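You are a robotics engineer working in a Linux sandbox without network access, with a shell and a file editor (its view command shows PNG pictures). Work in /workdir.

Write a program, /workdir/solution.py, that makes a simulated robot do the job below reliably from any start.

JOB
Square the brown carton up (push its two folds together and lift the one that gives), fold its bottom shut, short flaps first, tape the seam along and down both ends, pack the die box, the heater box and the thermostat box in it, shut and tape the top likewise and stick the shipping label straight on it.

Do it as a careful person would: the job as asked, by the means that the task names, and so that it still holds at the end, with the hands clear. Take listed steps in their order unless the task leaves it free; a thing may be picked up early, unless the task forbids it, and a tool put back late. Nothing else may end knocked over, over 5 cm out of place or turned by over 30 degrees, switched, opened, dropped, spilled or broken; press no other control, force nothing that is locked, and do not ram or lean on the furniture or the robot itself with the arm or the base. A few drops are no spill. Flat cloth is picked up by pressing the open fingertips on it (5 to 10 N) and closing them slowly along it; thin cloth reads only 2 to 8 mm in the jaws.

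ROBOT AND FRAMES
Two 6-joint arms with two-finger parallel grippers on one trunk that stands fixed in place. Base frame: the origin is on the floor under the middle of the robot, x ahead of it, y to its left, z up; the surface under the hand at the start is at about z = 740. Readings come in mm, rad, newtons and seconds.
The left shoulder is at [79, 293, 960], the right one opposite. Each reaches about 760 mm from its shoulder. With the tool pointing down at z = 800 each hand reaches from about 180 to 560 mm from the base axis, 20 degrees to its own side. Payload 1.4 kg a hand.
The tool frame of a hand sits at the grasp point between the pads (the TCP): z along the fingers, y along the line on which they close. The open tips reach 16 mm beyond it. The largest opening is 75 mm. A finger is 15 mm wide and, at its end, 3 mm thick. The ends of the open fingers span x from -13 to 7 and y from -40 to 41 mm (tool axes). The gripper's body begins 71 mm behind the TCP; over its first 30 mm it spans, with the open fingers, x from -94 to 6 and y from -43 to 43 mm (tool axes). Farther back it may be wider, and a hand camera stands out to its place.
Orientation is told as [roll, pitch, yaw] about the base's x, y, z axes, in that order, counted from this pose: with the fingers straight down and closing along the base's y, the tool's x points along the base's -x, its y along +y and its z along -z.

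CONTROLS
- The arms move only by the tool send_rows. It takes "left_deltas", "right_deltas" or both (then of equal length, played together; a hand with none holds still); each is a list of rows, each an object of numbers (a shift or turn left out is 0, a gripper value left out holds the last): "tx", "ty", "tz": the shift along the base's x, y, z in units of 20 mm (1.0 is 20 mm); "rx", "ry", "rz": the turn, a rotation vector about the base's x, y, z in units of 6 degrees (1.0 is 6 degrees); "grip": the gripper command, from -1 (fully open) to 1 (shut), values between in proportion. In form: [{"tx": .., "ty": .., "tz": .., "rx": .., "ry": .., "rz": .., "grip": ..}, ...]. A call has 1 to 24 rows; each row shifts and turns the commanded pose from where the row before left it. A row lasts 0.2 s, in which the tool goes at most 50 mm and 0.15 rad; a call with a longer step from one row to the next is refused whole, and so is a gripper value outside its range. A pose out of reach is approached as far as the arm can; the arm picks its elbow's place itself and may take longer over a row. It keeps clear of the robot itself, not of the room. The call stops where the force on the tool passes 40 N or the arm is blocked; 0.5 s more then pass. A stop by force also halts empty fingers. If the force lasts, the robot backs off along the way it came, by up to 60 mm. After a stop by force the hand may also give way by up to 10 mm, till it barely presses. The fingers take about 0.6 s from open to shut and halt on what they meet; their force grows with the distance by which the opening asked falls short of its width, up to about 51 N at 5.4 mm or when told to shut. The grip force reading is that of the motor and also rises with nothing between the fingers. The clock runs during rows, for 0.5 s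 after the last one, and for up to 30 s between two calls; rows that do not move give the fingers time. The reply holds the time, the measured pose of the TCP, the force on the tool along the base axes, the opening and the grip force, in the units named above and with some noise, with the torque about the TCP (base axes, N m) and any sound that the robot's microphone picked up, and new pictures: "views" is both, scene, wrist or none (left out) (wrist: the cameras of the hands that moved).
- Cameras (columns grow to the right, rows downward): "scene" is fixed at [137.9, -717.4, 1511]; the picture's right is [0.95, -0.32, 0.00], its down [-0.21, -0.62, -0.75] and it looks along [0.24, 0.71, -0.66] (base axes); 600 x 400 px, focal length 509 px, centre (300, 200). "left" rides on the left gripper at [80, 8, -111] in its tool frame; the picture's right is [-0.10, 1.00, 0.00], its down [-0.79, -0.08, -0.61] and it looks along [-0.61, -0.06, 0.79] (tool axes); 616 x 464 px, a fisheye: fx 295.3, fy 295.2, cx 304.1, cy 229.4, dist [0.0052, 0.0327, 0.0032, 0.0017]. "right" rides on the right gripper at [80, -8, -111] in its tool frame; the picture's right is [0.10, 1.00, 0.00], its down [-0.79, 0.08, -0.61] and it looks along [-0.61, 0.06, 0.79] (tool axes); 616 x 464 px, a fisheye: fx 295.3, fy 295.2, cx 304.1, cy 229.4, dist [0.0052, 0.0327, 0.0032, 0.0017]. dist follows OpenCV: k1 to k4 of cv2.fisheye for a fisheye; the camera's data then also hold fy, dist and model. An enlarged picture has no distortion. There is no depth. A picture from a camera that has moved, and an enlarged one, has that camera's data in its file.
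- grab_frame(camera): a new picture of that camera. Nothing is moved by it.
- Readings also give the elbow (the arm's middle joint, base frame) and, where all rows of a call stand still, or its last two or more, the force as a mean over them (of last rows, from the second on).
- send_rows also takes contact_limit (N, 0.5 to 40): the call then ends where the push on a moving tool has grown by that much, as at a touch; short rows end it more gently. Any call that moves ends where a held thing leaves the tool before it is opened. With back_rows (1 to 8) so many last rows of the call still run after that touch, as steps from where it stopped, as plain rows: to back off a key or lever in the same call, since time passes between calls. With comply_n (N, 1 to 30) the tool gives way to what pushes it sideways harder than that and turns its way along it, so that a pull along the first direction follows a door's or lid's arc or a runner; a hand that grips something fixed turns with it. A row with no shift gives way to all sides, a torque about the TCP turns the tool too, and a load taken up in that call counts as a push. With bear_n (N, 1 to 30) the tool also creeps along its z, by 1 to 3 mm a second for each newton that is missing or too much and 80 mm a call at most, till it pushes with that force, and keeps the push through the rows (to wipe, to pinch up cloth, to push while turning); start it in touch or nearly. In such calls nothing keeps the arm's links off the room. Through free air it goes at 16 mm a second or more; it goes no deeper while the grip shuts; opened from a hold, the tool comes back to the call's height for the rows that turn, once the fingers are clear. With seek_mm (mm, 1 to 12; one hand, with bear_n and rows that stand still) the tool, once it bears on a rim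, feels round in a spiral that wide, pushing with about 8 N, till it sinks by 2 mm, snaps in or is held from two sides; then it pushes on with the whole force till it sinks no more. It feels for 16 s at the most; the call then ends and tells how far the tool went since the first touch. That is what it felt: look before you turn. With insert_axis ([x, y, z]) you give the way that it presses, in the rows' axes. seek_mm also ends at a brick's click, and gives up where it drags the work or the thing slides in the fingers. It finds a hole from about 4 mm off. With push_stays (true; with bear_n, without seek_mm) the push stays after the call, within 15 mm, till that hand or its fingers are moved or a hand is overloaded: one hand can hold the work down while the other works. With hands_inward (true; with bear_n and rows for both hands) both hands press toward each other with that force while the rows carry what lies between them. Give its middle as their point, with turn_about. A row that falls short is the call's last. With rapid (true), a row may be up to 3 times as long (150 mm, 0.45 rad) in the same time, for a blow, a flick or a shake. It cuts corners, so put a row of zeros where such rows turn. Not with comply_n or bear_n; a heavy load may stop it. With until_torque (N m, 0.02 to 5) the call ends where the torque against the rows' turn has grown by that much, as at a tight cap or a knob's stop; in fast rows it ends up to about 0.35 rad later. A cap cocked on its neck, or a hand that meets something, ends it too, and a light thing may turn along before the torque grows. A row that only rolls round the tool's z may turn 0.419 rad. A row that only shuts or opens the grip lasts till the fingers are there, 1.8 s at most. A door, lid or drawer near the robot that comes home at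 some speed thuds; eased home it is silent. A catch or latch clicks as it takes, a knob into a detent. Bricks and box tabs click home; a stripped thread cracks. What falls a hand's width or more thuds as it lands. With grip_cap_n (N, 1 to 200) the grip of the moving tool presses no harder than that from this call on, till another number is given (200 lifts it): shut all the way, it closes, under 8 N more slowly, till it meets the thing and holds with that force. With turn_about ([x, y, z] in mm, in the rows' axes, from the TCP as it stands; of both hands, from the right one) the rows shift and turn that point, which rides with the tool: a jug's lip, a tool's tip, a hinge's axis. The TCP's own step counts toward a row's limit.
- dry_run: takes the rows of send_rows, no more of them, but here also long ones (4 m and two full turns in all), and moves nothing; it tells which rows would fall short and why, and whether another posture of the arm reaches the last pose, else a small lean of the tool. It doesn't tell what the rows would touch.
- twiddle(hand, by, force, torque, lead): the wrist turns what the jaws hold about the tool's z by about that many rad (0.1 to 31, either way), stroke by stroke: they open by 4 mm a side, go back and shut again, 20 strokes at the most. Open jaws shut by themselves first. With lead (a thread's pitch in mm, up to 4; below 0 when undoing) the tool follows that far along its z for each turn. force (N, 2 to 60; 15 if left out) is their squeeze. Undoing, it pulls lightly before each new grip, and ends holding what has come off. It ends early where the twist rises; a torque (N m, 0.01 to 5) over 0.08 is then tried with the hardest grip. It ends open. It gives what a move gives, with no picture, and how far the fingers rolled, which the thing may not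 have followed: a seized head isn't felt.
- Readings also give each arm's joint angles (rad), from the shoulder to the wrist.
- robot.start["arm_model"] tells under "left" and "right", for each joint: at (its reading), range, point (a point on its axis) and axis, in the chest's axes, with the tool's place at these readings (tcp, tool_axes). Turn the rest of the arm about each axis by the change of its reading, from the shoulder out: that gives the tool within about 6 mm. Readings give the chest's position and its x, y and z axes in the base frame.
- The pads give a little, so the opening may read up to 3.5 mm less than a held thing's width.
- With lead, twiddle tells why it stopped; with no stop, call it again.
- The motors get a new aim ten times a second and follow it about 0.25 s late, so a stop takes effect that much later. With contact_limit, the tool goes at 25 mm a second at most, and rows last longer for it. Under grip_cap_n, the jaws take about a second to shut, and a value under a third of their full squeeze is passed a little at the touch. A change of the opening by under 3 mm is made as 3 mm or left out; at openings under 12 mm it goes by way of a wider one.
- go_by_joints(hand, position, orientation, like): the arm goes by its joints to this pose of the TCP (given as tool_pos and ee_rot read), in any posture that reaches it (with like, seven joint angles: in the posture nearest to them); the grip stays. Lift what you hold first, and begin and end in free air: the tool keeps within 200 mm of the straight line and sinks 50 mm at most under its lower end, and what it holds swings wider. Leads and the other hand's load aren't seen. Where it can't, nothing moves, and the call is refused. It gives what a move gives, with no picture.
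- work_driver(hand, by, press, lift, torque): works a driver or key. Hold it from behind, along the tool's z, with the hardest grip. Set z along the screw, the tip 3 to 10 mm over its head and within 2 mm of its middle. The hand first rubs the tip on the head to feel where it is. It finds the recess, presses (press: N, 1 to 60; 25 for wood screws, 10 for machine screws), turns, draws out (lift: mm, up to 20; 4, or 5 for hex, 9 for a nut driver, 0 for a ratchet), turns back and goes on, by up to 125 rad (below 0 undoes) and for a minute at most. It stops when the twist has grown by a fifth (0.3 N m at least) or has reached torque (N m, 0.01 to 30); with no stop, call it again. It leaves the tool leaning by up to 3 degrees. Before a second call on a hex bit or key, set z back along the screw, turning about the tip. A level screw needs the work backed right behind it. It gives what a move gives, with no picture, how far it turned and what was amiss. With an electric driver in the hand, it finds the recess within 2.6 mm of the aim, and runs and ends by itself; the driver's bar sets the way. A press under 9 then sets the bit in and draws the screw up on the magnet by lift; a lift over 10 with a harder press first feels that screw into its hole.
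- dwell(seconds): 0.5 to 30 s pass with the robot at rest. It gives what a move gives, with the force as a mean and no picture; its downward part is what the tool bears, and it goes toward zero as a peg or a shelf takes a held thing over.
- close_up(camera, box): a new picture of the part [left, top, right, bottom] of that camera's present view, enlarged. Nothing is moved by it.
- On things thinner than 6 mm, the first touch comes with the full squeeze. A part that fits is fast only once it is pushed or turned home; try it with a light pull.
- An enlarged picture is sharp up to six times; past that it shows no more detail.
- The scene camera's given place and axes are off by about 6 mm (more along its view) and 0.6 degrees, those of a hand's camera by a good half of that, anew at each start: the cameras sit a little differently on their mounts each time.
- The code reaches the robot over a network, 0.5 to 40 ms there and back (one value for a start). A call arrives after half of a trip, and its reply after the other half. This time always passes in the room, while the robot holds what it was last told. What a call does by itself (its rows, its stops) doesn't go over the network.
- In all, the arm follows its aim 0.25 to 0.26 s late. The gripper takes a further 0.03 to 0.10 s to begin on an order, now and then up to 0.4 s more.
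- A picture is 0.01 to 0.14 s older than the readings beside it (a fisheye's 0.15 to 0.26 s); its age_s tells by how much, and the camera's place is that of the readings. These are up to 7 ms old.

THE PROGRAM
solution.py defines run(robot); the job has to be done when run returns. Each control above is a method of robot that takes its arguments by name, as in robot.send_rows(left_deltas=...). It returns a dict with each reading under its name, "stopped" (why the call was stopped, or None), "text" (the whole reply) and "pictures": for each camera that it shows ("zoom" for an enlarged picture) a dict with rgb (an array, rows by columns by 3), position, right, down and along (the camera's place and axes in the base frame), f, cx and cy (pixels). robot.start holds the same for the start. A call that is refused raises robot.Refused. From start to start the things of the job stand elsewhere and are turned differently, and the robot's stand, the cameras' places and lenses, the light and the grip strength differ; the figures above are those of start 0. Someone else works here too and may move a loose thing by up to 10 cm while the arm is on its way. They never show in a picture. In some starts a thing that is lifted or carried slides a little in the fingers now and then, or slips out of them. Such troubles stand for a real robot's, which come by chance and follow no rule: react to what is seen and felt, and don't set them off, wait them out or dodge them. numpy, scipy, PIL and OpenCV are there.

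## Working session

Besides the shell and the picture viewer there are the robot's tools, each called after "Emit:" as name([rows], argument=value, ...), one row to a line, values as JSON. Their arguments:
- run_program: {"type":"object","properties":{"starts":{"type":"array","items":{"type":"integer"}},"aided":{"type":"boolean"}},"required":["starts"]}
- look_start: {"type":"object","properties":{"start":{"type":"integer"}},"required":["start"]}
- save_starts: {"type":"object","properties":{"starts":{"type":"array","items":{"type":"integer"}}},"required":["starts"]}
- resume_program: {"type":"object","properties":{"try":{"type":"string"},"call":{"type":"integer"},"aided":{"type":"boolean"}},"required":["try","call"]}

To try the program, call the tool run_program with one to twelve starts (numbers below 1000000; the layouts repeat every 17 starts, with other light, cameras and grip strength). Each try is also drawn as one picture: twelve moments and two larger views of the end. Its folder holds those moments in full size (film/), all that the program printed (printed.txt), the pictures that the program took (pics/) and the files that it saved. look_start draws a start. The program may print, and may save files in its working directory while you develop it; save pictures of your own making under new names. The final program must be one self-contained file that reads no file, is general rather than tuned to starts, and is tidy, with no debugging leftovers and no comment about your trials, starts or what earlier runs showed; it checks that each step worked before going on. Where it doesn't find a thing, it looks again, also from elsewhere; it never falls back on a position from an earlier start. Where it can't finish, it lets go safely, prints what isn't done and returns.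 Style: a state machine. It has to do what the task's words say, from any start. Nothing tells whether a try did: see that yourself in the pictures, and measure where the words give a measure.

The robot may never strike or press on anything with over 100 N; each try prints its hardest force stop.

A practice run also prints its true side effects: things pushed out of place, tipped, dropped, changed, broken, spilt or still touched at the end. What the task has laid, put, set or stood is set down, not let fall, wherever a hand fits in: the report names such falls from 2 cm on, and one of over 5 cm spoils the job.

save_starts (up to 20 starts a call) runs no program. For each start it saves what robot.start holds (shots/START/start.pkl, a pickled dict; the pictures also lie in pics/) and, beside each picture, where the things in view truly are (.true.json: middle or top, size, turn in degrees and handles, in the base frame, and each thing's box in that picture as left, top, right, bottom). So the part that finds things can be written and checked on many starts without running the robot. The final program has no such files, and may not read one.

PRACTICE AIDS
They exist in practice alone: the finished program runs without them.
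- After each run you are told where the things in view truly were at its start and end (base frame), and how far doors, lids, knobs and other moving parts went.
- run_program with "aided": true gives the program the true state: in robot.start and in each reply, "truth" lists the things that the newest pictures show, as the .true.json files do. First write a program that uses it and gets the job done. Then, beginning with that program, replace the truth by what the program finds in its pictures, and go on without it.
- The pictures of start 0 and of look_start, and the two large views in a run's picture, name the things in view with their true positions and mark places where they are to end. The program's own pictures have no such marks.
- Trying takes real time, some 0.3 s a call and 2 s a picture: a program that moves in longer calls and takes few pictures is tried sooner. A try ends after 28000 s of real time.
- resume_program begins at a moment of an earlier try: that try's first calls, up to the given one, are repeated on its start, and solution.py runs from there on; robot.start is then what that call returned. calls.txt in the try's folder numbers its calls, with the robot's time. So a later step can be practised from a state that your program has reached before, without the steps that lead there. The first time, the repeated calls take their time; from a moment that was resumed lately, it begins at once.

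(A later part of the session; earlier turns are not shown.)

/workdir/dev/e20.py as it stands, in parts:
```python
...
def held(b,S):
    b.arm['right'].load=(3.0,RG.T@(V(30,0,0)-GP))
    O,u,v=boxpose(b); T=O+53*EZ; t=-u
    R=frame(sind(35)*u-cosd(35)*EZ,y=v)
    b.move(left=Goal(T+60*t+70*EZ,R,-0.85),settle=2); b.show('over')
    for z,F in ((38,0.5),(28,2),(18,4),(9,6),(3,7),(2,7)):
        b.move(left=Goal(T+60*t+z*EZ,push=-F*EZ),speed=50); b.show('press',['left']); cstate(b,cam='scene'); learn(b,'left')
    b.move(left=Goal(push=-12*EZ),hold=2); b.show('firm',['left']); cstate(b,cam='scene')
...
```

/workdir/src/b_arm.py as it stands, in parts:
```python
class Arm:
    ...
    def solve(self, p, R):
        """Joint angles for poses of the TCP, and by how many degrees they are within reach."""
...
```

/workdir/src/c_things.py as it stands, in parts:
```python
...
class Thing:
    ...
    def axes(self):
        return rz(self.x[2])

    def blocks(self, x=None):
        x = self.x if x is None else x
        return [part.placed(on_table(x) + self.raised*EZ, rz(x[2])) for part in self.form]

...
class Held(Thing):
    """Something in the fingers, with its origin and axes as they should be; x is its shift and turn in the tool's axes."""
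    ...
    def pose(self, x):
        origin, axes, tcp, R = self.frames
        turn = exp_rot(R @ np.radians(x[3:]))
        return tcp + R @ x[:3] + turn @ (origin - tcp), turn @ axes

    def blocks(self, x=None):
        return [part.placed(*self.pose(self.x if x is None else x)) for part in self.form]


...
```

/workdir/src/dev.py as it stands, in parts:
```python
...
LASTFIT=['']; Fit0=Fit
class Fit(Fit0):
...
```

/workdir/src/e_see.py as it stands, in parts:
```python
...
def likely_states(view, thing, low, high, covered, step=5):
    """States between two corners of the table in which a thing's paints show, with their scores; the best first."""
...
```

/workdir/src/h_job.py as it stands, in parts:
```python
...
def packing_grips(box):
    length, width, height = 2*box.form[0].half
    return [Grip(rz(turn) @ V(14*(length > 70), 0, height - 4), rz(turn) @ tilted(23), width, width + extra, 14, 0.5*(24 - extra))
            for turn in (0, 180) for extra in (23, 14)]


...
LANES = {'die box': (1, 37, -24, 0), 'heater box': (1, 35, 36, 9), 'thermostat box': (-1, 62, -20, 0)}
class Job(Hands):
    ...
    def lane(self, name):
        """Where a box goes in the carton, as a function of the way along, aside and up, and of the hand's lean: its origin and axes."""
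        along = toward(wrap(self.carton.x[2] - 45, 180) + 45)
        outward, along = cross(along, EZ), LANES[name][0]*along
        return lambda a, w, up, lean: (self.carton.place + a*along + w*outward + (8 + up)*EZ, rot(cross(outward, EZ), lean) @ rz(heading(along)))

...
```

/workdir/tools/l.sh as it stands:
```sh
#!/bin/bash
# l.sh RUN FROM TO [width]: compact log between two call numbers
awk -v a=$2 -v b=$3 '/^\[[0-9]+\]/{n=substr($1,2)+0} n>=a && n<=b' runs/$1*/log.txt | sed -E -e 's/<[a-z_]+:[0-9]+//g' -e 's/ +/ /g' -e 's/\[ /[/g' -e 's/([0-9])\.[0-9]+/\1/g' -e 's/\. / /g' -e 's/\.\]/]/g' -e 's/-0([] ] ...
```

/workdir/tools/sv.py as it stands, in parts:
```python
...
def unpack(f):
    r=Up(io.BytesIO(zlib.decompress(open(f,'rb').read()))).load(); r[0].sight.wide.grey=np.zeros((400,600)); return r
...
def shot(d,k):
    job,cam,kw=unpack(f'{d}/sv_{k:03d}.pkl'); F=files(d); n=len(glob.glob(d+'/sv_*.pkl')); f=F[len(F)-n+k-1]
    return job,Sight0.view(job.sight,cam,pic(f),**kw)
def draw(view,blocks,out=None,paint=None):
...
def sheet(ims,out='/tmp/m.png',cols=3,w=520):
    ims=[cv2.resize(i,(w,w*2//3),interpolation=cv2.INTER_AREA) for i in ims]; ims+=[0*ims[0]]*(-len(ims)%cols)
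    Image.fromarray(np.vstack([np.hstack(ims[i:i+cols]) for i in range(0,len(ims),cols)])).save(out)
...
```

View /tmp/m.png

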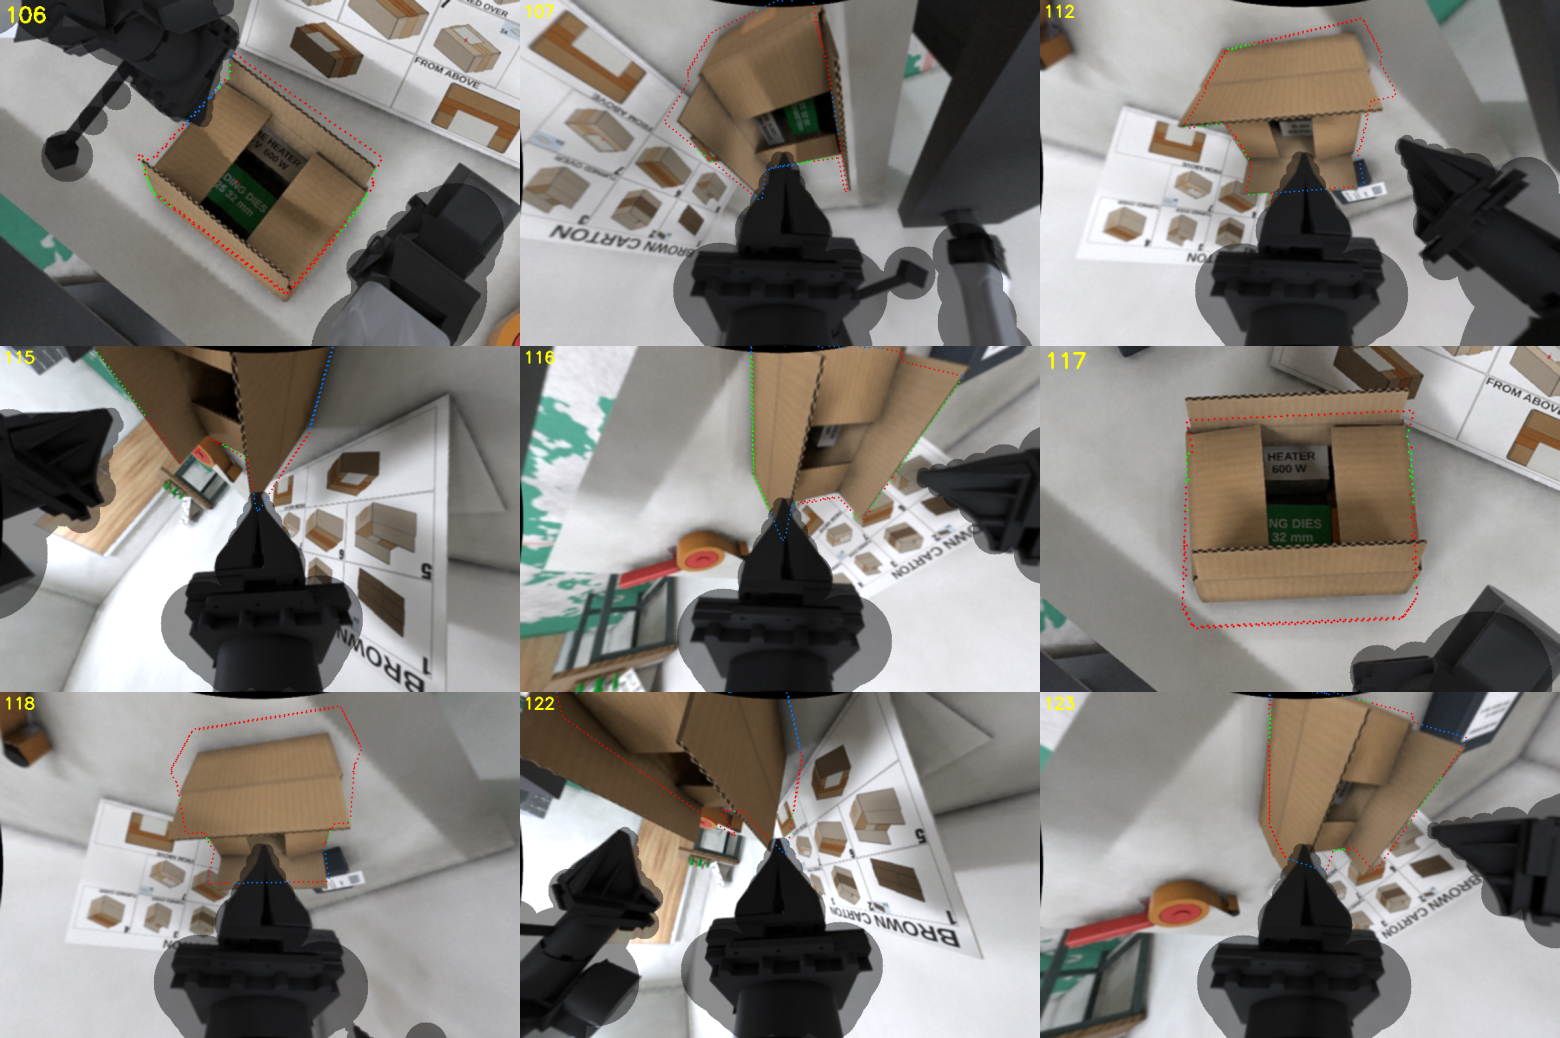

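```bash
cd /workdir && cat > /tmp/t.py <<'E'
exec(open('/workdir/tools/sv.py').read())
d='runs/069_start7'; ims=[]
for k in (106,110,113,117,125,130):
    job,v=shot(d,k); c=job.carton; s=job.sight
    st=likely_states(v,c,c.x[:2]-150,c.x[:2]+150,job.space.blocks(['carton']))
    print(k,c.x.round(),c.doubt,[(x[:3].round(),round(sc,2)) for x,sc in st[:2]])
    best=None
    for x in [st[0][0],c.x]:
        f=Fit([v],[c],s.bias,s.spread,(14,8,5,3,3),[x]); print('   ',f.states[0].round(),LASTFIT[0])
        if best is None or f.match>best[0]: best=(f.match,f.states[0],v.error.copy())
    v.error=best[2]; im=draw(v,c.blocks(best[1])); ims.append(im)
    if k in (106,113,125): ims.append(draw(v,c.blocks(best[1]),paint='card'))
sheet(ims)
E
python3 /tmp/t.py; tools/l.sh 069 528 552 200 | grep -v "make_way\|peek"
```

```text
106 [ 389. -118.  -89.   87.   80.   80.   -1.   -2.] [15. 15. 10.  0. 15. 15.  5.  5.] [(array([ 385., -120.,  -89.]), 0.78), (array([ 430., -115.,  -83.]), 0.47)]
    [ 383. -124.  -91.   87.   78.   80.    0.   -0.] m0.71 s0.93 n126
    [ 383. -125.  -91.   87.   77.   80.    0.   -0.] m0.71 s0.93 n125
110 [ 385. -125.  -45.   87.   84.   79.   -2.   -2.] [15. 15. 10.  0. 15. 15.  5.  5.] [(array([ 395., -125.,  -45.]), 0.82), (array([ 410., -115., -117.]), 0.54)]
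    [ 392. -124.  -48.   87.   83.   81.   -5.   -1.] m0.66 s0.99 n141
    [ 391. -125.  -48.   87.   81.   79.   -4.   -1.] m0.66 s0.99 n140
113 [ 398. -129.  -49.   87.   84.   82.   -3.   -3.] [15. 15. 10.  0.  0.  0. 15. 15.] [(array([ 390., -125.,  -49.]), 0.83), (array([ 405., -110., -121.]), 0.55)]
    [ 391. -124.  -48.   87.   84.   82.   -9.   -1.] m0.69 s1.00 n135
    [ 392. -125.  -48.   87.   84.   82.   -2.   -0.] m0.70 s1.00 n143
117 [ 391. -122.  -49.   87.   84.   82.   48.   -3.] [15. 15. 10.  0.  0.  0. 15. 15.] [(array([ 410., -110.,  -49.]), 0.81), (array([ 430.,  -95., -121.]), 0.53)]
    [ 411. -109.  -49.   87.   84.   82.   55.   -1.] m0.63 s0.98 n125
    [ 408. -112.  -45.   87.   84.   82.   45.   14.] m0.50 s1.00 n98
125 [ 414. -109.  -50.   87.   84.   82.   51.   48.] [15. 15. 10.  0.  0.  0. 15. 15.] [(array([ 395., -120.,  -38.]), 0.77), (array([ 390.,  -85., -134.]), 0.51)]
    [ 391. -126.  -43.   87.   84.   82.   52.   81.] m0.46 s1.00 n105
    [ 408. -108.  -43.   87.   84.   82.   48.   53.] m0.53 s0.97 n118
130 [ 414. -109.  -50.   87.   84.   82.   51.   48.] [15. 15. 10.  0.  0.  0. 15. 15.] [(array([ 395., -125.,  -38.]), 0.75), (array([ 430., -125., -128.]), 0.52)]
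    [ 391. -126.  -42.   87.   84.   82.   42.   73.] m0.62 s1.00 n80
    [ 408. -107.  -42.   87.   84.   82.   39.   78.] m0.62 s0.93 n76
[528] pic#98 scene C[313,-121,792]y89t90 fb=90 kb=90 lw=88 rb=90 rt=54
[530] pic#99 right C[313,-121,792]y89t90 fb=90 lb=90 lw=88 rb=90 rt=54
 LOCATE carton x=[379 -111 -90 87 56 -3 1 -4] err=[-7 9 1]
[531] t858 fold:1323 | r [379 -241 929] e[0 -2 0] r1 F[3 0 1] g0
[532] t859 fold:1323 | l [381 17 929] e[2 1 0] r1 F[3 -3 1] g0
[533] pic#100 left C[313,-121,792]y89t90 fb=90 lb=90 lw=88 rb=90 rt=54
[534] pic#101 right C[313,-121,792]y89t90 fb=90 lb=90 lw=88 rb=90 rt=54
 RECHECK carton x=[384 -117 -92 87 57 -5 -1 -3] err=[-1 4 -1 ] m0 s0 n255
[535] t861 fold:1326 | l [378 6 824] e[-2 0 0] r1 F[0 0 2] g0 | r [380 -239 898] e[0 1 1] r0 F[0 0 1] g0
[536] t863 fold:1328 | l [380 -18 827] e[0 -7 4] r1 F[-3 2 1] g0 | r [379 -182 879] e[-1 -4 -2] r1 F[0 -4 4] g0
[537] t866 fold:1329 | l [381 -16 826] e[0 -5 3] r1 F[-2 2 1] g0 | r [377 -170 823] e[-2 -3 -4] r2 F[0 0 4] g0
[538] t868 fold:1331 | l [379 9 828] e[-1 -2 0] r1 F[2 -2 0] g0 | r [377 -183 891] e[-3 0 -2] r1 F[0 0 -2] g0
[539] t869 fold:1332 | l [382 8 931] e[1 -3 1] r1 F[-1 0 -1] g0 | r [377 -193 926] e[-2 0 -3] r1 F[0 1 -2] g0
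[541] pic#102 scene C[313,-121,792]y89t90 fb=90 lb=90 lt=55 lw=88 rb=90 rt=54
[543] pic#103 right C[313,-121,792]y89t90 fb=90 lb=90 lt=55 lw=88 rb=90 rt=54
 LOCATE carton x=[384 -123 -91 87 56 60 -2 -1] err=[-1 -2 0]
[544] t875 fold_short_flaps:1671 | l [384 -53 929] e[0 -1 0] r0 F[-2 2 -1] g0 | r [384 -196 930] e[1 0 0] r1 F[0 1 2] g0
[545] pic#104 left C[313,-121,792]y89t90 fb=90 lb=90 lt=55 lw=88 rb=90 rt=54
[546] pic#105 right C[313,-121,792]y89t90 fb=90 lb=90 lt=55 lw=88 rb=90 rt=54
 RECHECK carton x=[389 -118 -89 87 54 60 -1 -2] err=[3 2 2] m0 s0 n229
[548] t877 fold_short_flaps:1673 | l [386 -52 898] e[0 0 -1] r0 F[0 0 0] g0
[548] t877 fold_short_flaps:1673 | l [386 -52 898] e[0 0 -1] r0 F[0 0 0] g0 | r [384 -194 902] e[0 0 2] r0 F[0 0 1] g0
[549] t881 fold_short_flaps:1674 | l [386 -75 799] e[1 -8 5] r2 F[0 -2 5] g0 | r [378 -177 790] e[-5 3 -3] r1 F[0 1 3] g0
[551] t908 fold_short_flaps:1676 | l [380 -70 852] e[-4 2 -6] r1 F[0 0 -1] g0 | r [381 -177 854] e[-2 -4 -4] r1 F[1 0 -1] g0
[552] t910 fold_short_flaps:1677 | l [385 -51 928] e[0 0 -1] r0 F[-1 -1 -1] g0 | r [385 -195 928] e[1 0 -1 ] r0 F[-1 0 -1] g0
=== fold_long_flaps call 552 t910
```

View /tmp/m.png

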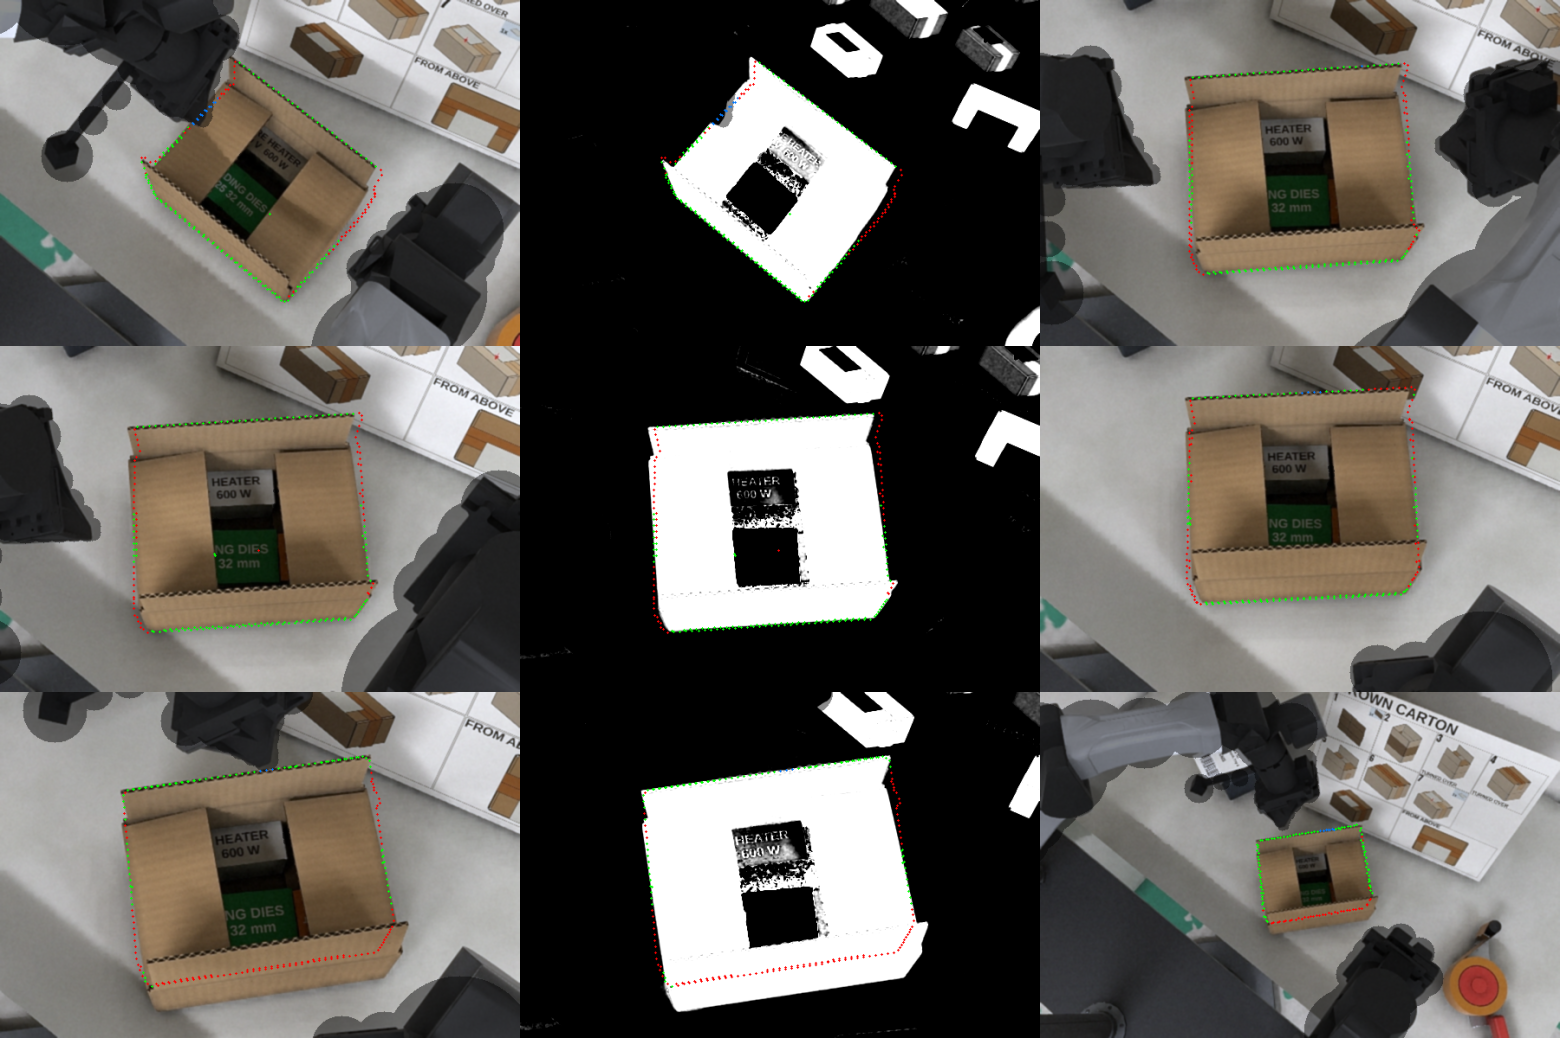

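```bash
cd /workdir && tools/l.sh 069 364 409 170 | grep -v "peek"; echo ...;  tools/l.sh 069 436 485 170 | grep -v "peek\|make_way"
```

```text
[364] pic#48 right C[338,-68,792]y36t90 fb=90 kb=90 lb=90 lw=88
 LOCATE carton x=[376 -117 -138 87 0 0 0 0] err=[-6 7 6]
[365] t599 make_way:668 | r [487 -458 1164] e[0 0 2] r1 F[-2 1 -2] g0
[366] pic#49 scene C[338,-68,792]y36t90
 LOCATE die box x=[306 110 -2] err=[-3 0 0]
[367] t603 take:1348 | l [311 109 828] e[-1 -1 1] r1 F[0 0 1] g75
[368] pic#50 left C[338,-68,792]y36t90 fb=90 kb=90 lb=90 lw=88 rb=90
 RECHECK die box x=[299 111 -2] err=[-9 0 0] m1 s0 n50
[370] t606 take:1350 | l [294 112 804] e[-3 1 0] r1 F[-1 0 -1] g75
[371] t607 take:1350 | l [300 110 803] e[2 -1 0] r1 F[1 -1 -1] g75
[372] t608 take:1350 | l [298 110 804] e[0 0 0] r0 F[2 -1 0] g75
[373] t609 take:1351 | l [287 110 775] e[1 0 -1] r0 F[0 0 1] g75
[374] t613 take:1352 | l [278 111 758] e[-1 0 -3] r0 F[1 2 3] g52
[375] t614 take:1363 | l [281 112 792] e[-3 0 -5] r1 F[0 -1 -6] g52
[376] t620 pack:1797 | l [408 -79 948] e[-1 2 0] r1 F[-3 6 -4] g52
[377] pic#51 left C[338,-68,792]y36t90 fb=90 kb=90 lw=88 rb=90
[378] pic#52 scene C[338,-68,792]y36t90 fb=90 kb=90 lw=88 rb=90
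 RECHECK carton x=[380 -123 -143 87 0 0 0 0] err=[-2 1 0] m0 s0 n117
[379] pic#53 left C[338,-68,792]y36t90 fb=90 kb=90 lw=88 rb=90
[380] pic#54 scene C[338,-68,792]y36t90 fb=90 kb=90 lw=88 rb=90
 HOLD die box [7 0 0][0 15 0] m0 s0 n36 true y-137 t14 | [2 -1 2] y-137 t14 | [3 0 3] y-133 t20
[382] t623 pack:1800 | l [409 -90 949] e[-2 2 -7] r2 F[1 -1 -5] g52
[383] t624 pack:1800 | l [411 -93 956] e[0 0 0] r0 F[0 1 -5] g52
[385] t627 pack:1801 | l [409 -74 828] e[0 0 0] r0 F[-4 5 -4] g52
[386] t629 pack:1802 | l [410 -74 786] e[1 -1 4] r1 F[-1 0 -1] g52
[387] t630 let_go:1381 | l [415 -73 770] e[4 -2 3] r1 F[-1 0 2] g62
[388] t633 pack:1805 | l [413 -93 961] e[2 0 4] r1 F[0 0 -1] g62
[389] pic#55 left C[334,-58,792]y37t90 fb=90 kb=90 lw=88 rb=90
 RECHECK die box x=[395 -82 37] err=[5 6 0] m0 s0 n0
=== pack call 389 t633
[390] pic#56 scene C[334,-58,792]y37t90 fb=90 kb=90 lw=88 rb=90
 LOCATE carton x=[372 -109 -139 87 0 0 0 0] err=[-7 4 4]
[391] t637 make_way:668 | l [586 140 1157] e[-1 0 3] r1 F[4 -2 3] g62
[392] pic#57 scene C[334,-58,792]y37t90
 LOCATE heater box x=[241 216 -96] err=[-4 0 0]
[393] t643 take:1348 | l [251 237 828] e[-2 -2 2] r1 F[2 -1 -1] g70
[394] pic#58 left C[334,-58,792]y37t90 fb=90 lb=90 rb=90
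 RECHECK heater box x=[241 216 -95] err=[-4 0 1] m1 s1 n68
[396] t645 take:1350 | l [254 240 803] e[5 0 1] r2 F[0 0 -1] g70
[397] t646 take:1350 | l [249 241 800] e[0 0 -1] r1 F[-2 -1 1] g70
[398] t648 take:1351 | l [241 240 771] e[-2 0 0] r0 F[1 0 1] g70
[399] t651 take:1352 | l [239 241 754] e[-1 0 -2 ] r0 F[1 0 5] g49
[400] t653 take:1363 | l [246 240 798] e[3 -1 2] r1 F[0 1 -4] g46
[402] t660 put:1387 | l [276 159 776] e[0 0 -2] r1 F[1 0 -1] g46
[404] t661 put:1388 | l [275 159 786] e[2 0 3] r1 F[0 0 9] g46
[405] t662 put:1388 | l [275 160 785] e[2 0 3] r1 F[0 1 11] g46
[406] t663 put:1388 | l [275 159 784] e[2 0 2] r1 F[1 1 12] g46
[407] t665 put:1389 | l [277 160 778] e[4 1 10] r1 F[-1 2 20] g48
[408] TEXT ['stopped in row 2 (left hand): the force on the tool passed its limit at 40 N (the readings are from after the stop); the commanded pose is now the measured o
[408] t666 let_go:1381 | l [276 162 749] e[0 0 0] r0 F[1 0 5] g70
TROUBLE the left hand was stopped: stopped in row 2 (left hand): the force on the tool passed its limit at 40 N (the readings are from after the stop); the commanded pose
=== pack call 408 t666
[409] t668 back_off:1407 | l [262 153 838] e[1 1 -9] r1 F[0 1 -1] g70 | r [402 -430 1222] e[-6 2 2] r1 F[0 1 -3] g0
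 REALIGN {'left'}
...
[436] t710 take:1350 | l [265 187 799] e[1 0 -1 ] r0 F[0 -1 1] g69
[437] t712 take:1351 | l [258 196 771] e[0 0 0] r0 F[1 0 1] g69
[438] t716 take:1352 | l [257 201 756] e[1 0 -1] r1 F[0 -2 5] g45
[439] t717 take:1363 | l [261 195 796] e[2 0 0] r0 F[0 -1 -4] g45
[440] t721 pack:1797 | l [404 -79 945] e[0 -3 0] r1 F[-2 5 -3] g45
[441] pic#69 left C[330,-59,792]y45t90 fb=90 kb=90 lb=90 lw=88 rb=90
[442] pic#70 scene C[330,-59,792]y45t90 fb=90 kb=90 lb=90 lw=88 rb=90
 RECHECK carton x=[379 -109 -135 87 0 0 0 0] err=[-3 0 0] m0 s0 n115
[443] pic#71 left C[330,-59,792]y45t90 fb=90 kb=90 lb=90 lw=88 rb=90
[444] pic#72 scene C[330,-59,792]y45t90 fb=90 kb=90 lb=90 lw=88 rb=90
 HOLD heater box [2 0 9][0 11 0 ] m0 s0 n63 true y47 t20 | [1 -2 0] y46 t21 | [4 -2 -8] y50 t24
[446] t724 pack:1800 | l [396 -71 959] e[-2 1 -4] r1 F[3 -5 -1] g45
[447] t725 pack:1800 | l [396 -71 961] e[-1 1 -2] r1 F[-1 0 -3] g45
[448] t726 pack:1800 | l [400 -74 964] e[1 0 0] r0 F[0 -1 -2] g45
[450] t729 pack:1801 MARGIN1 | l [435 -97 838] e[0 0 2] r0 F[-3 4 -1] g45
[451] t731 pack:1802 | l [437 -97 816] e[1 -1 25] r1 F[-2 0 11] g45
[452] t733 let_go:1381 | l [445 -99 794] e[5 -3 19] r2 F[-1 1 7] g55
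[453] t736 pack:1805 MARGIN1 | l [401 -76 960] e[3 -3 -4 ] r1 F[3 -4 1] g56
[454] pic#73 left C[329,-72,792]y49t90 fb=90 kb=90 lw=88 rb=90
 RECHECK heater box x=[437 -120 48] err=[-5 8 -2] m0 s1 n38
=== pack call 454 t736
[455] pic#74 scene C[329,-72,792]y49t90 fb=90 kb=90 lw=88 rb=90
[457] pic#75 scene C[329,-72,792]y49t90
[459] pic#76 right C[329,-72,792]y49t90 fb=90 kb=90 lb=90 lw=88
 LOCATE carton x=[383 -112 -131 87 0 0 0 0] err=[-1 5 0]
[461] pic#77 scene C[329,-72,792]y49t90
 LOCATE thermostat box x=[364 236 56] err=[-3 0 0]
[462] t750 take:1348 | l [354 218 825] e[1 0 1] r1 F[1 -2 -1] g69
[463] pic#78 left C[329,-72,792]y49t90 fb=90 kb=90 lb=90 rb=90
 RECHECK thermostat box x=[366 239 54] err=[-1 2 0] m1 s1 n41
[465] t752 take:1350 | l [362 228 803] e[3 -1 1 ] r1 F[1 -1 -1] g69
[466] t753 take:1350 | l [357 231 802] e[-2 1 0] r1 F[-1 -1 -1] g69
[467] t754 take:1350 | l [359 230 802] e[0 0 0] r0 F[0 0 1] g69
[468] t755 take:1351 | l [368 237 774] e[2 -2 0] r1 F[0 -1 2] g69
[469] t759 take:1352 | l [371 242 757] e[1 -1 -2] r1 F[-1 -1 3] g45
[470] t760 take:1363 | l [371 234 800] e[5 -4 3] r1 F[0 0 -2] g45
[472] t770 pack:1797 | l [341 -156 952] e[-2 -2 4] r1 F[-4 4 -2] g45
[473] pic#79 left C[329,-72,792]y49t90 fb=90 kb=90 lb=90 lw=88
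[474] pic#80 scene C[329,-72,792]y49t90 fb=90 kb=90 lb=90 lw=88
 RECHECK carton x=[381 -118 -130 87 0 0 0 0] err=[-3 0 1] m0 s0 n129
[475] pic#81 left C[329,-72,792]y49t90 fb=90 kb=90 lb=90 lw=88
[476] pic#82 scene C[329,-72,792]y49t90 fb=90 kb=90 lb=90 lw=88
 HOLD thermostat box [0 -4 -1][0 1 0] m0 s0 n28 true y49 t12 | [-2 -4 -1] y-132 t11 | [1 -6 1 ] y-132 t11
[477] t771 pack:1800 | l [339 -155 957] e[0 -1 -1] r0 F[1 -1 0] g45
[479] t775 pack:1801 | l [326 -152 833] e[4 0 2] r1 F[1 1 1] g45
[480] t776 pack:1801 | l [323 -153 833] e[1 -1 2] r1 F[3 0 2] g45
[481] t776 pack:1801 | l [323 -153 832] e[1 -1 2] r1 F[2 0 2] g45
[482] t778 pack:1802 | l [319 -155 791] e[-2 -4 5] r1 F[1 0 0] g45
[483] t780 let_go:1381 | l [317 -161 775] e[-1 -5 5] r2 F[1 -1 2] g56
[484] t782 pack:1805 | l [336 -149 944] e[-3 4 -14] r3 F[-1 0 -2] g56
[485] pic#83 left C[319,-64,792]y50t90 fb=90 kb=90 lb=90 lw=88
 RECHECK thermostat box x=[326 -153 -130] err=[4 -7 0] m0 s0 n8
=== fold_short_flaps call 485 t782
```

```bash
cd /workdir && cat > /tmp/t.py <<'E'
exec(open('/workdir/tools/sv.py').read())
d='runs/069_start7'; ims=[]
for k in (53,71,81):
    job,v=shot(d,k); _,w=shot(d,k+1); s=job.sight
    name,grip=job.held['left']; tcp,R=job.rig.pose('left'); axes=R@grip.R.T
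    th=Held(job.things[name].form,tcp-axes@grip.at,axes,tcp,R,(5,1.5,5,0.7,5,0.7))
    ims+= [draw(v,th.blocks()),draw(w,th.blocks())]
    for vs in ([v],[w],[v,w]):
        f=Fit(vs,[th],s.bias,s.spread); print(name,len(vs),f.states[0],f.doubt,LASTFIT[0])
    ims+=[draw(v,th.blocks(f.states[0]),paint=th.form[-1].paint if k!=71 else 'pale') if k!=71 else draw(v,th.blocks(f.states[0]))]
sheet(ims)
E
python3 /tmp/t.py
```

```text
die box 1 [-7.2 -0.2  4.1 -0.1  9.3  0. ] [3.  1.4 4.5 0.7 4.2 0.7] m0.49 s0.57 n18
die box 1 [-3.2 -1.  -2.1  0.1  0.4 -0. ] [2.2 1.3 4.8 0.7 4.3 0.7] m1.00 s0.21 n18
die box 2 [-0.2 -0.5 -5.3  0.  15.1  0.1] [2.6 1.3 3.2 0.7 3.5 0.6] m0.80 s0.28 n36
heater box 1 [-1.7 -0.3  5.9 -0.  11.   0.1] [2.7 1.3 2.5 0.7 1.6 0.6] m1.00 s0.53 n40
heater box 1 [-0.9 -0.5 -1.7  0.   0.8 -0.1] [2.3 1.4 4.4 0.7 4.4 0.7] m0.79 s0.36 n22
heater box 2 [-2.5 -0.8  4.9 -0.  11.8  0. ] [2.1 1.3 2.2 0.7 1.5 0.6] m0.93 s0.44 n63
thermostat box 1 [ 0.8 -4.1 -2.6  0.5 -0.5  0.1] [3.4 1.4 3.4 0.7 4.8 0.7] m0.50 s0.67 n19
thermostat box 1 [-0.5  1.1 -2.3 -0.1  1.3 -0. ] [3.6 1.3 4.1 0.7 3.2 0.7] m0.81 s0.21 n13
thermostat box 2 [-0.6 -4.2 -2.2  0.3  1.9  0.3] [3.4 1.3 3.6 0.7 3.2 0.7] m0.51 s0.42 n28
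```

View /tmp/m.png

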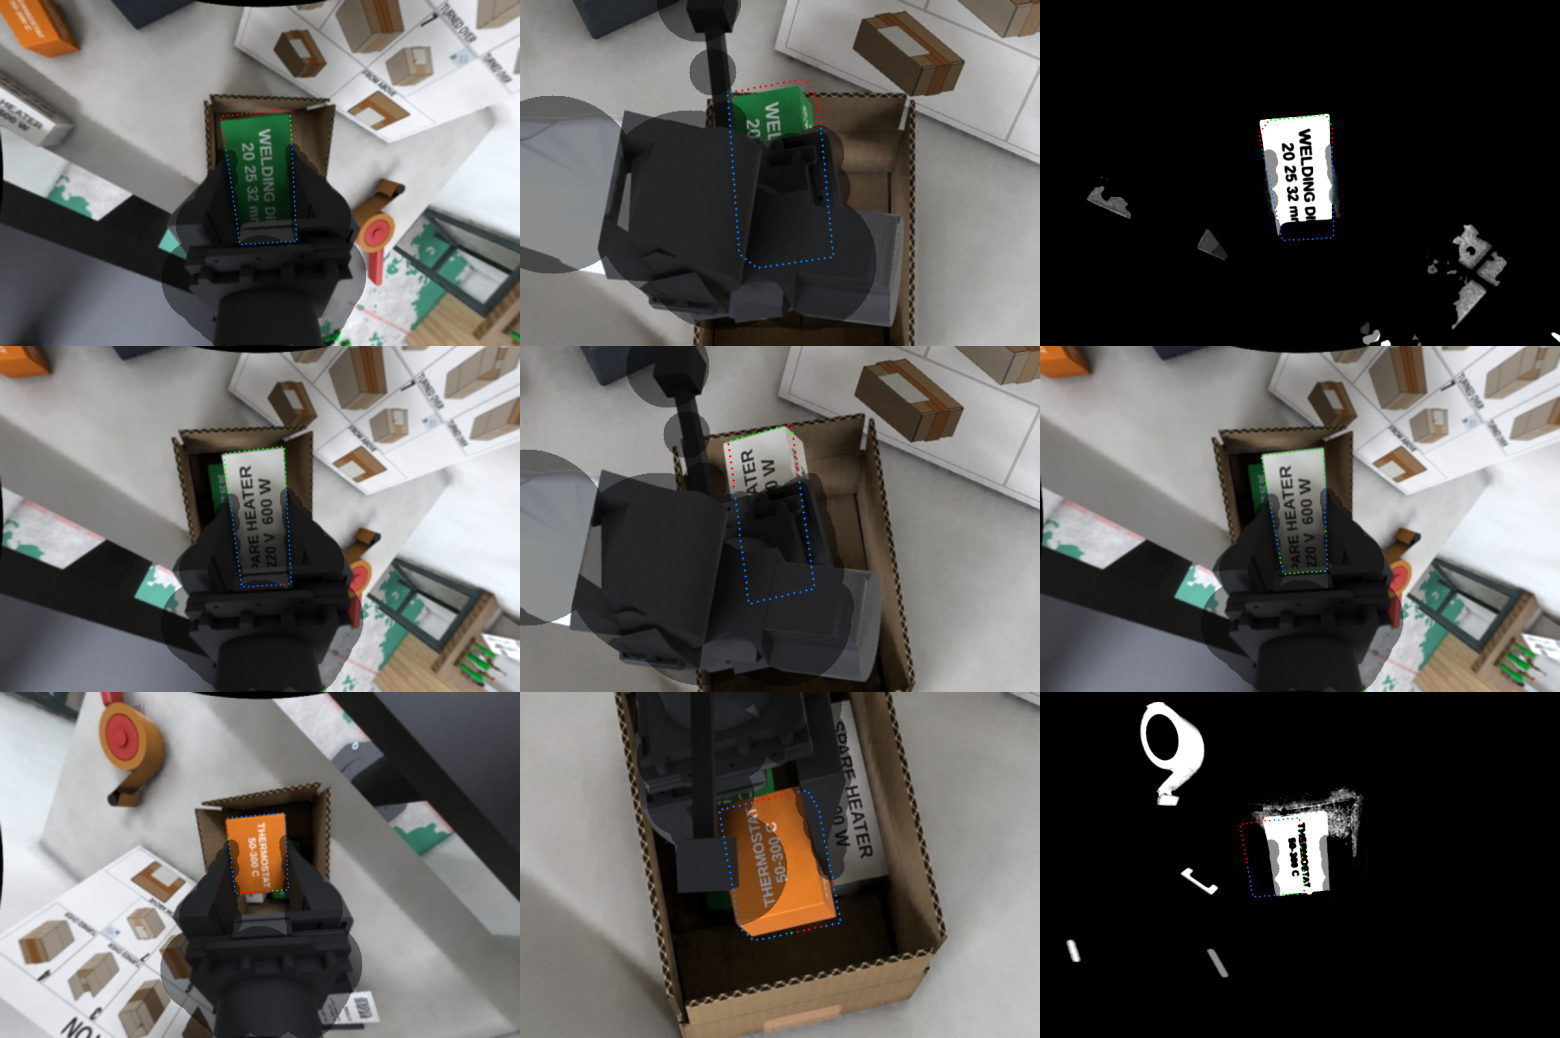

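```bash
cd /workdir && cat tools/sub.py; cat > /tmp/t.py <<'E'
exec(open('/workdir/tools/sv.py').read())
job,_=unpack('runs/069_start7/ck_0389_pack.pkl')
arm=job.rig.nominal['left']; c=job.carton
def margins():
    out=[]
    for name,(sg,a,w,lean) in LANES.items():
        grip=packing_grips(job.things[name])[0]; m=[]
        def goal(*where):
            origin,axes=job.lane(name)(*where); R=axes@grip.R
            return arm.solve(origin+axes@grip.at,R)[1]
        near=a-10
        high=next((k for k in range(10,40,5) if goal(near,0,182,k)>10),40)
        out.append(min(goal(*x) for x in [(near,0,182,high),(near,0.3*w,70,max(lean,6)),(a,w,52,lean),(a,w,7,lean)]))
        out.append(high)
    return np.round(out)
for x in (340,355,370,385,400):
  for y in (-115,-95,-75,-55):
    r=[]
    for yaw in (-142,-136,-130):
        c.x[:3]=x,y,yaw; r.append(margins())
    print(x,y,*r)
E
python3 /tmp/t.py; cat tools/lay.py | head -30
```

```text
def sub(f,*pairs):
    f='/workdir/src/'+f; s=open(f).read()
    for a,b in pairs:
        assert s.count(a)==1,(a,s.count(a)); s=s.replace(a,b)
    open(f,'w').write(s)
340 -115 [17. 15. 16. 15. 15. 10.] [11. 15.  7. 15. 20. 10.] [ 9. 20. -7. 20. 15. 10.]
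340 -95 [12. 10. 12. 10. 18. 10.] [16. 15. 17. 15. 22. 10.] [10. 15. 11. 15. 17. 10.]
340 -75 [16. 10. 17. 10. 19. 10.] [11. 10. 12. 10. 24. 10.] [15. 15. 15. 15. 19. 10.]
340 -55 [20. 10. 20. 10. 21. 10.] [15. 10. 16. 10. 25. 10.] [10. 10. 11. 10. 21. 10.]
355 -115 [17. 15. 10. 15. 12. 10.] [10. 15. -2. 15. 17. 10.] [  7.  20. -20.  20.  17.  10.]
355 -95 [11. 10. 11. 10. 15. 10.] [16. 15. 16. 15. 20. 10.] [14. 20. 10. 20. 19. 10.]
355 -75 [16. 10. 16. 10. 17. 10.] [10. 10. 11. 10. 21. 10.] [15. 15. 15. 15. 21. 10.]
355 -55 [19. 10. 20. 10. 18. 10.] [15. 10. 15. 10. 23. 10.] [19. 15. 10. 10. 22. 10.]
370 -115 [16. 15.  2. 15. 20. 15.] [ 11.  20. -18.  20.  13.  10.] [  4.  20. -27.  20.  18.  10.]
370 -95 [21. 15. 10. 10. 11. 10.] [15. 15. 12. 15. 16. 10.] [13. 20.  2. 20. 20. 10.]
370 -75 [15. 10. 16. 10. 14. 10.] [20. 15. 20. 15. 19. 10.] [14. 15. 14. 15. 22. 10.]
370 -55 [19. 10. 20. 10. 15. 10.] [14. 10. 15. 10. 20. 10.] [18. 15. 19. 15. 24. 10.]
385 -115 [ 15.  15. -16.  15.  15.  15.] [  8.  20. -25.  20.  21.  15.] [ -7.  20. -34.  20.  14.  10.]
385 -95 [20. 15. 14. 15. 19. 15.] [14. 15.  4. 15. 13. 10.] [ 10.  20. -17.  20.  18.  10.]
385 -75 [14. 10. 15. 10. 10. 10.] [19. 15. 20. 15. 15. 10.] [13. 15. 13. 15. 20. 10.]
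385 -55 [18. 10. 19. 10. 12. 10.] [13. 10. 14. 10. 17. 10.] [18. 15. 18. 15. 22. 10.]
400 -115 [ 10.  15. -24.  15.   3.  20.] [ -2.  20. -33.  20.  12.  15.] [-21.  25. -41.  25.  19.  15.]
400 -95 [19. 15.  6. 15. 15. 15.] [ 13.  15. -15.  15.  20.  15.] [  8.  20. -24.  20.  14.  10.]
400 -75 [13. 10. 13. 10. 18. 15.] [18. 15. 14. 15. 12. 10.] [12. 15.  5. 15. 17. 10.]
400 -55 [17. 10. 18. 10. 19. 15.] [12. 10. 13. 10. 14. 10.] [17. 15. 18. 15. 19. 10.]
exec(open('/workdir/tools/ev.py').read())
COL={'carton':(160,120,70),'label feeder':(30,30,30),'tape gun':(200,40,40),'leaflet':(120,120,255),'die box':(0,150,80),'heater box':(150,150,150),'thermostat box':(255,140,0)}
def plan_pic(things,tag='',extra=(),k=0.36):
    im=Image.new('RGB',(int(1200*k),int(800*k)),'white'); d=ImageDraw.Draw(im)
    P=lambda p:((500-p[1])*k,(880-p[0])*k)
    for x in range(100,900,100): d.line([P((x,500)),P((x,-700))],fill=(225,225,225))
    for y in range(-700,500,100): d.line([P((80,y)),P((880,y))],fill=(225,225,225) if y else (160,160,160))
    for n,t in things.items():
        for b in t.blocks():
            h=cv2.convexHull(b.corners()[:,:2].astype(np.float32))[:,0]; d.polygon([P(p) for p in h],outline=COL.get(n,'black'))
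        if n=='carton': d.line([P(t.place),P(t.place+t.axes@V(100,0,0))],fill='red',width=2)
    for c,b in extra:
        h=cv2.convexHull(b.corners()[:,:2].astype(np.float32))[:,0]; d.polygon([P(p) for p in h],outline=c)
    d.text((4,4),tag,fill='black'); return im
def layout(s):
    T=truth(s)
    for f in glob.glob(f'/workdir/runs/0[56]*_start{s}/log.pkl'): T=pickle.load(open(f,'rb'))['T']|T
    return things_of(T)
if __name__=='__main__':
    for s in range(17): print(s,[n for n in COL if n not in layout(s)],end='; ')
    mont([plan_pic(layout(s),str(s)) for s in range(17)],4,432)
```

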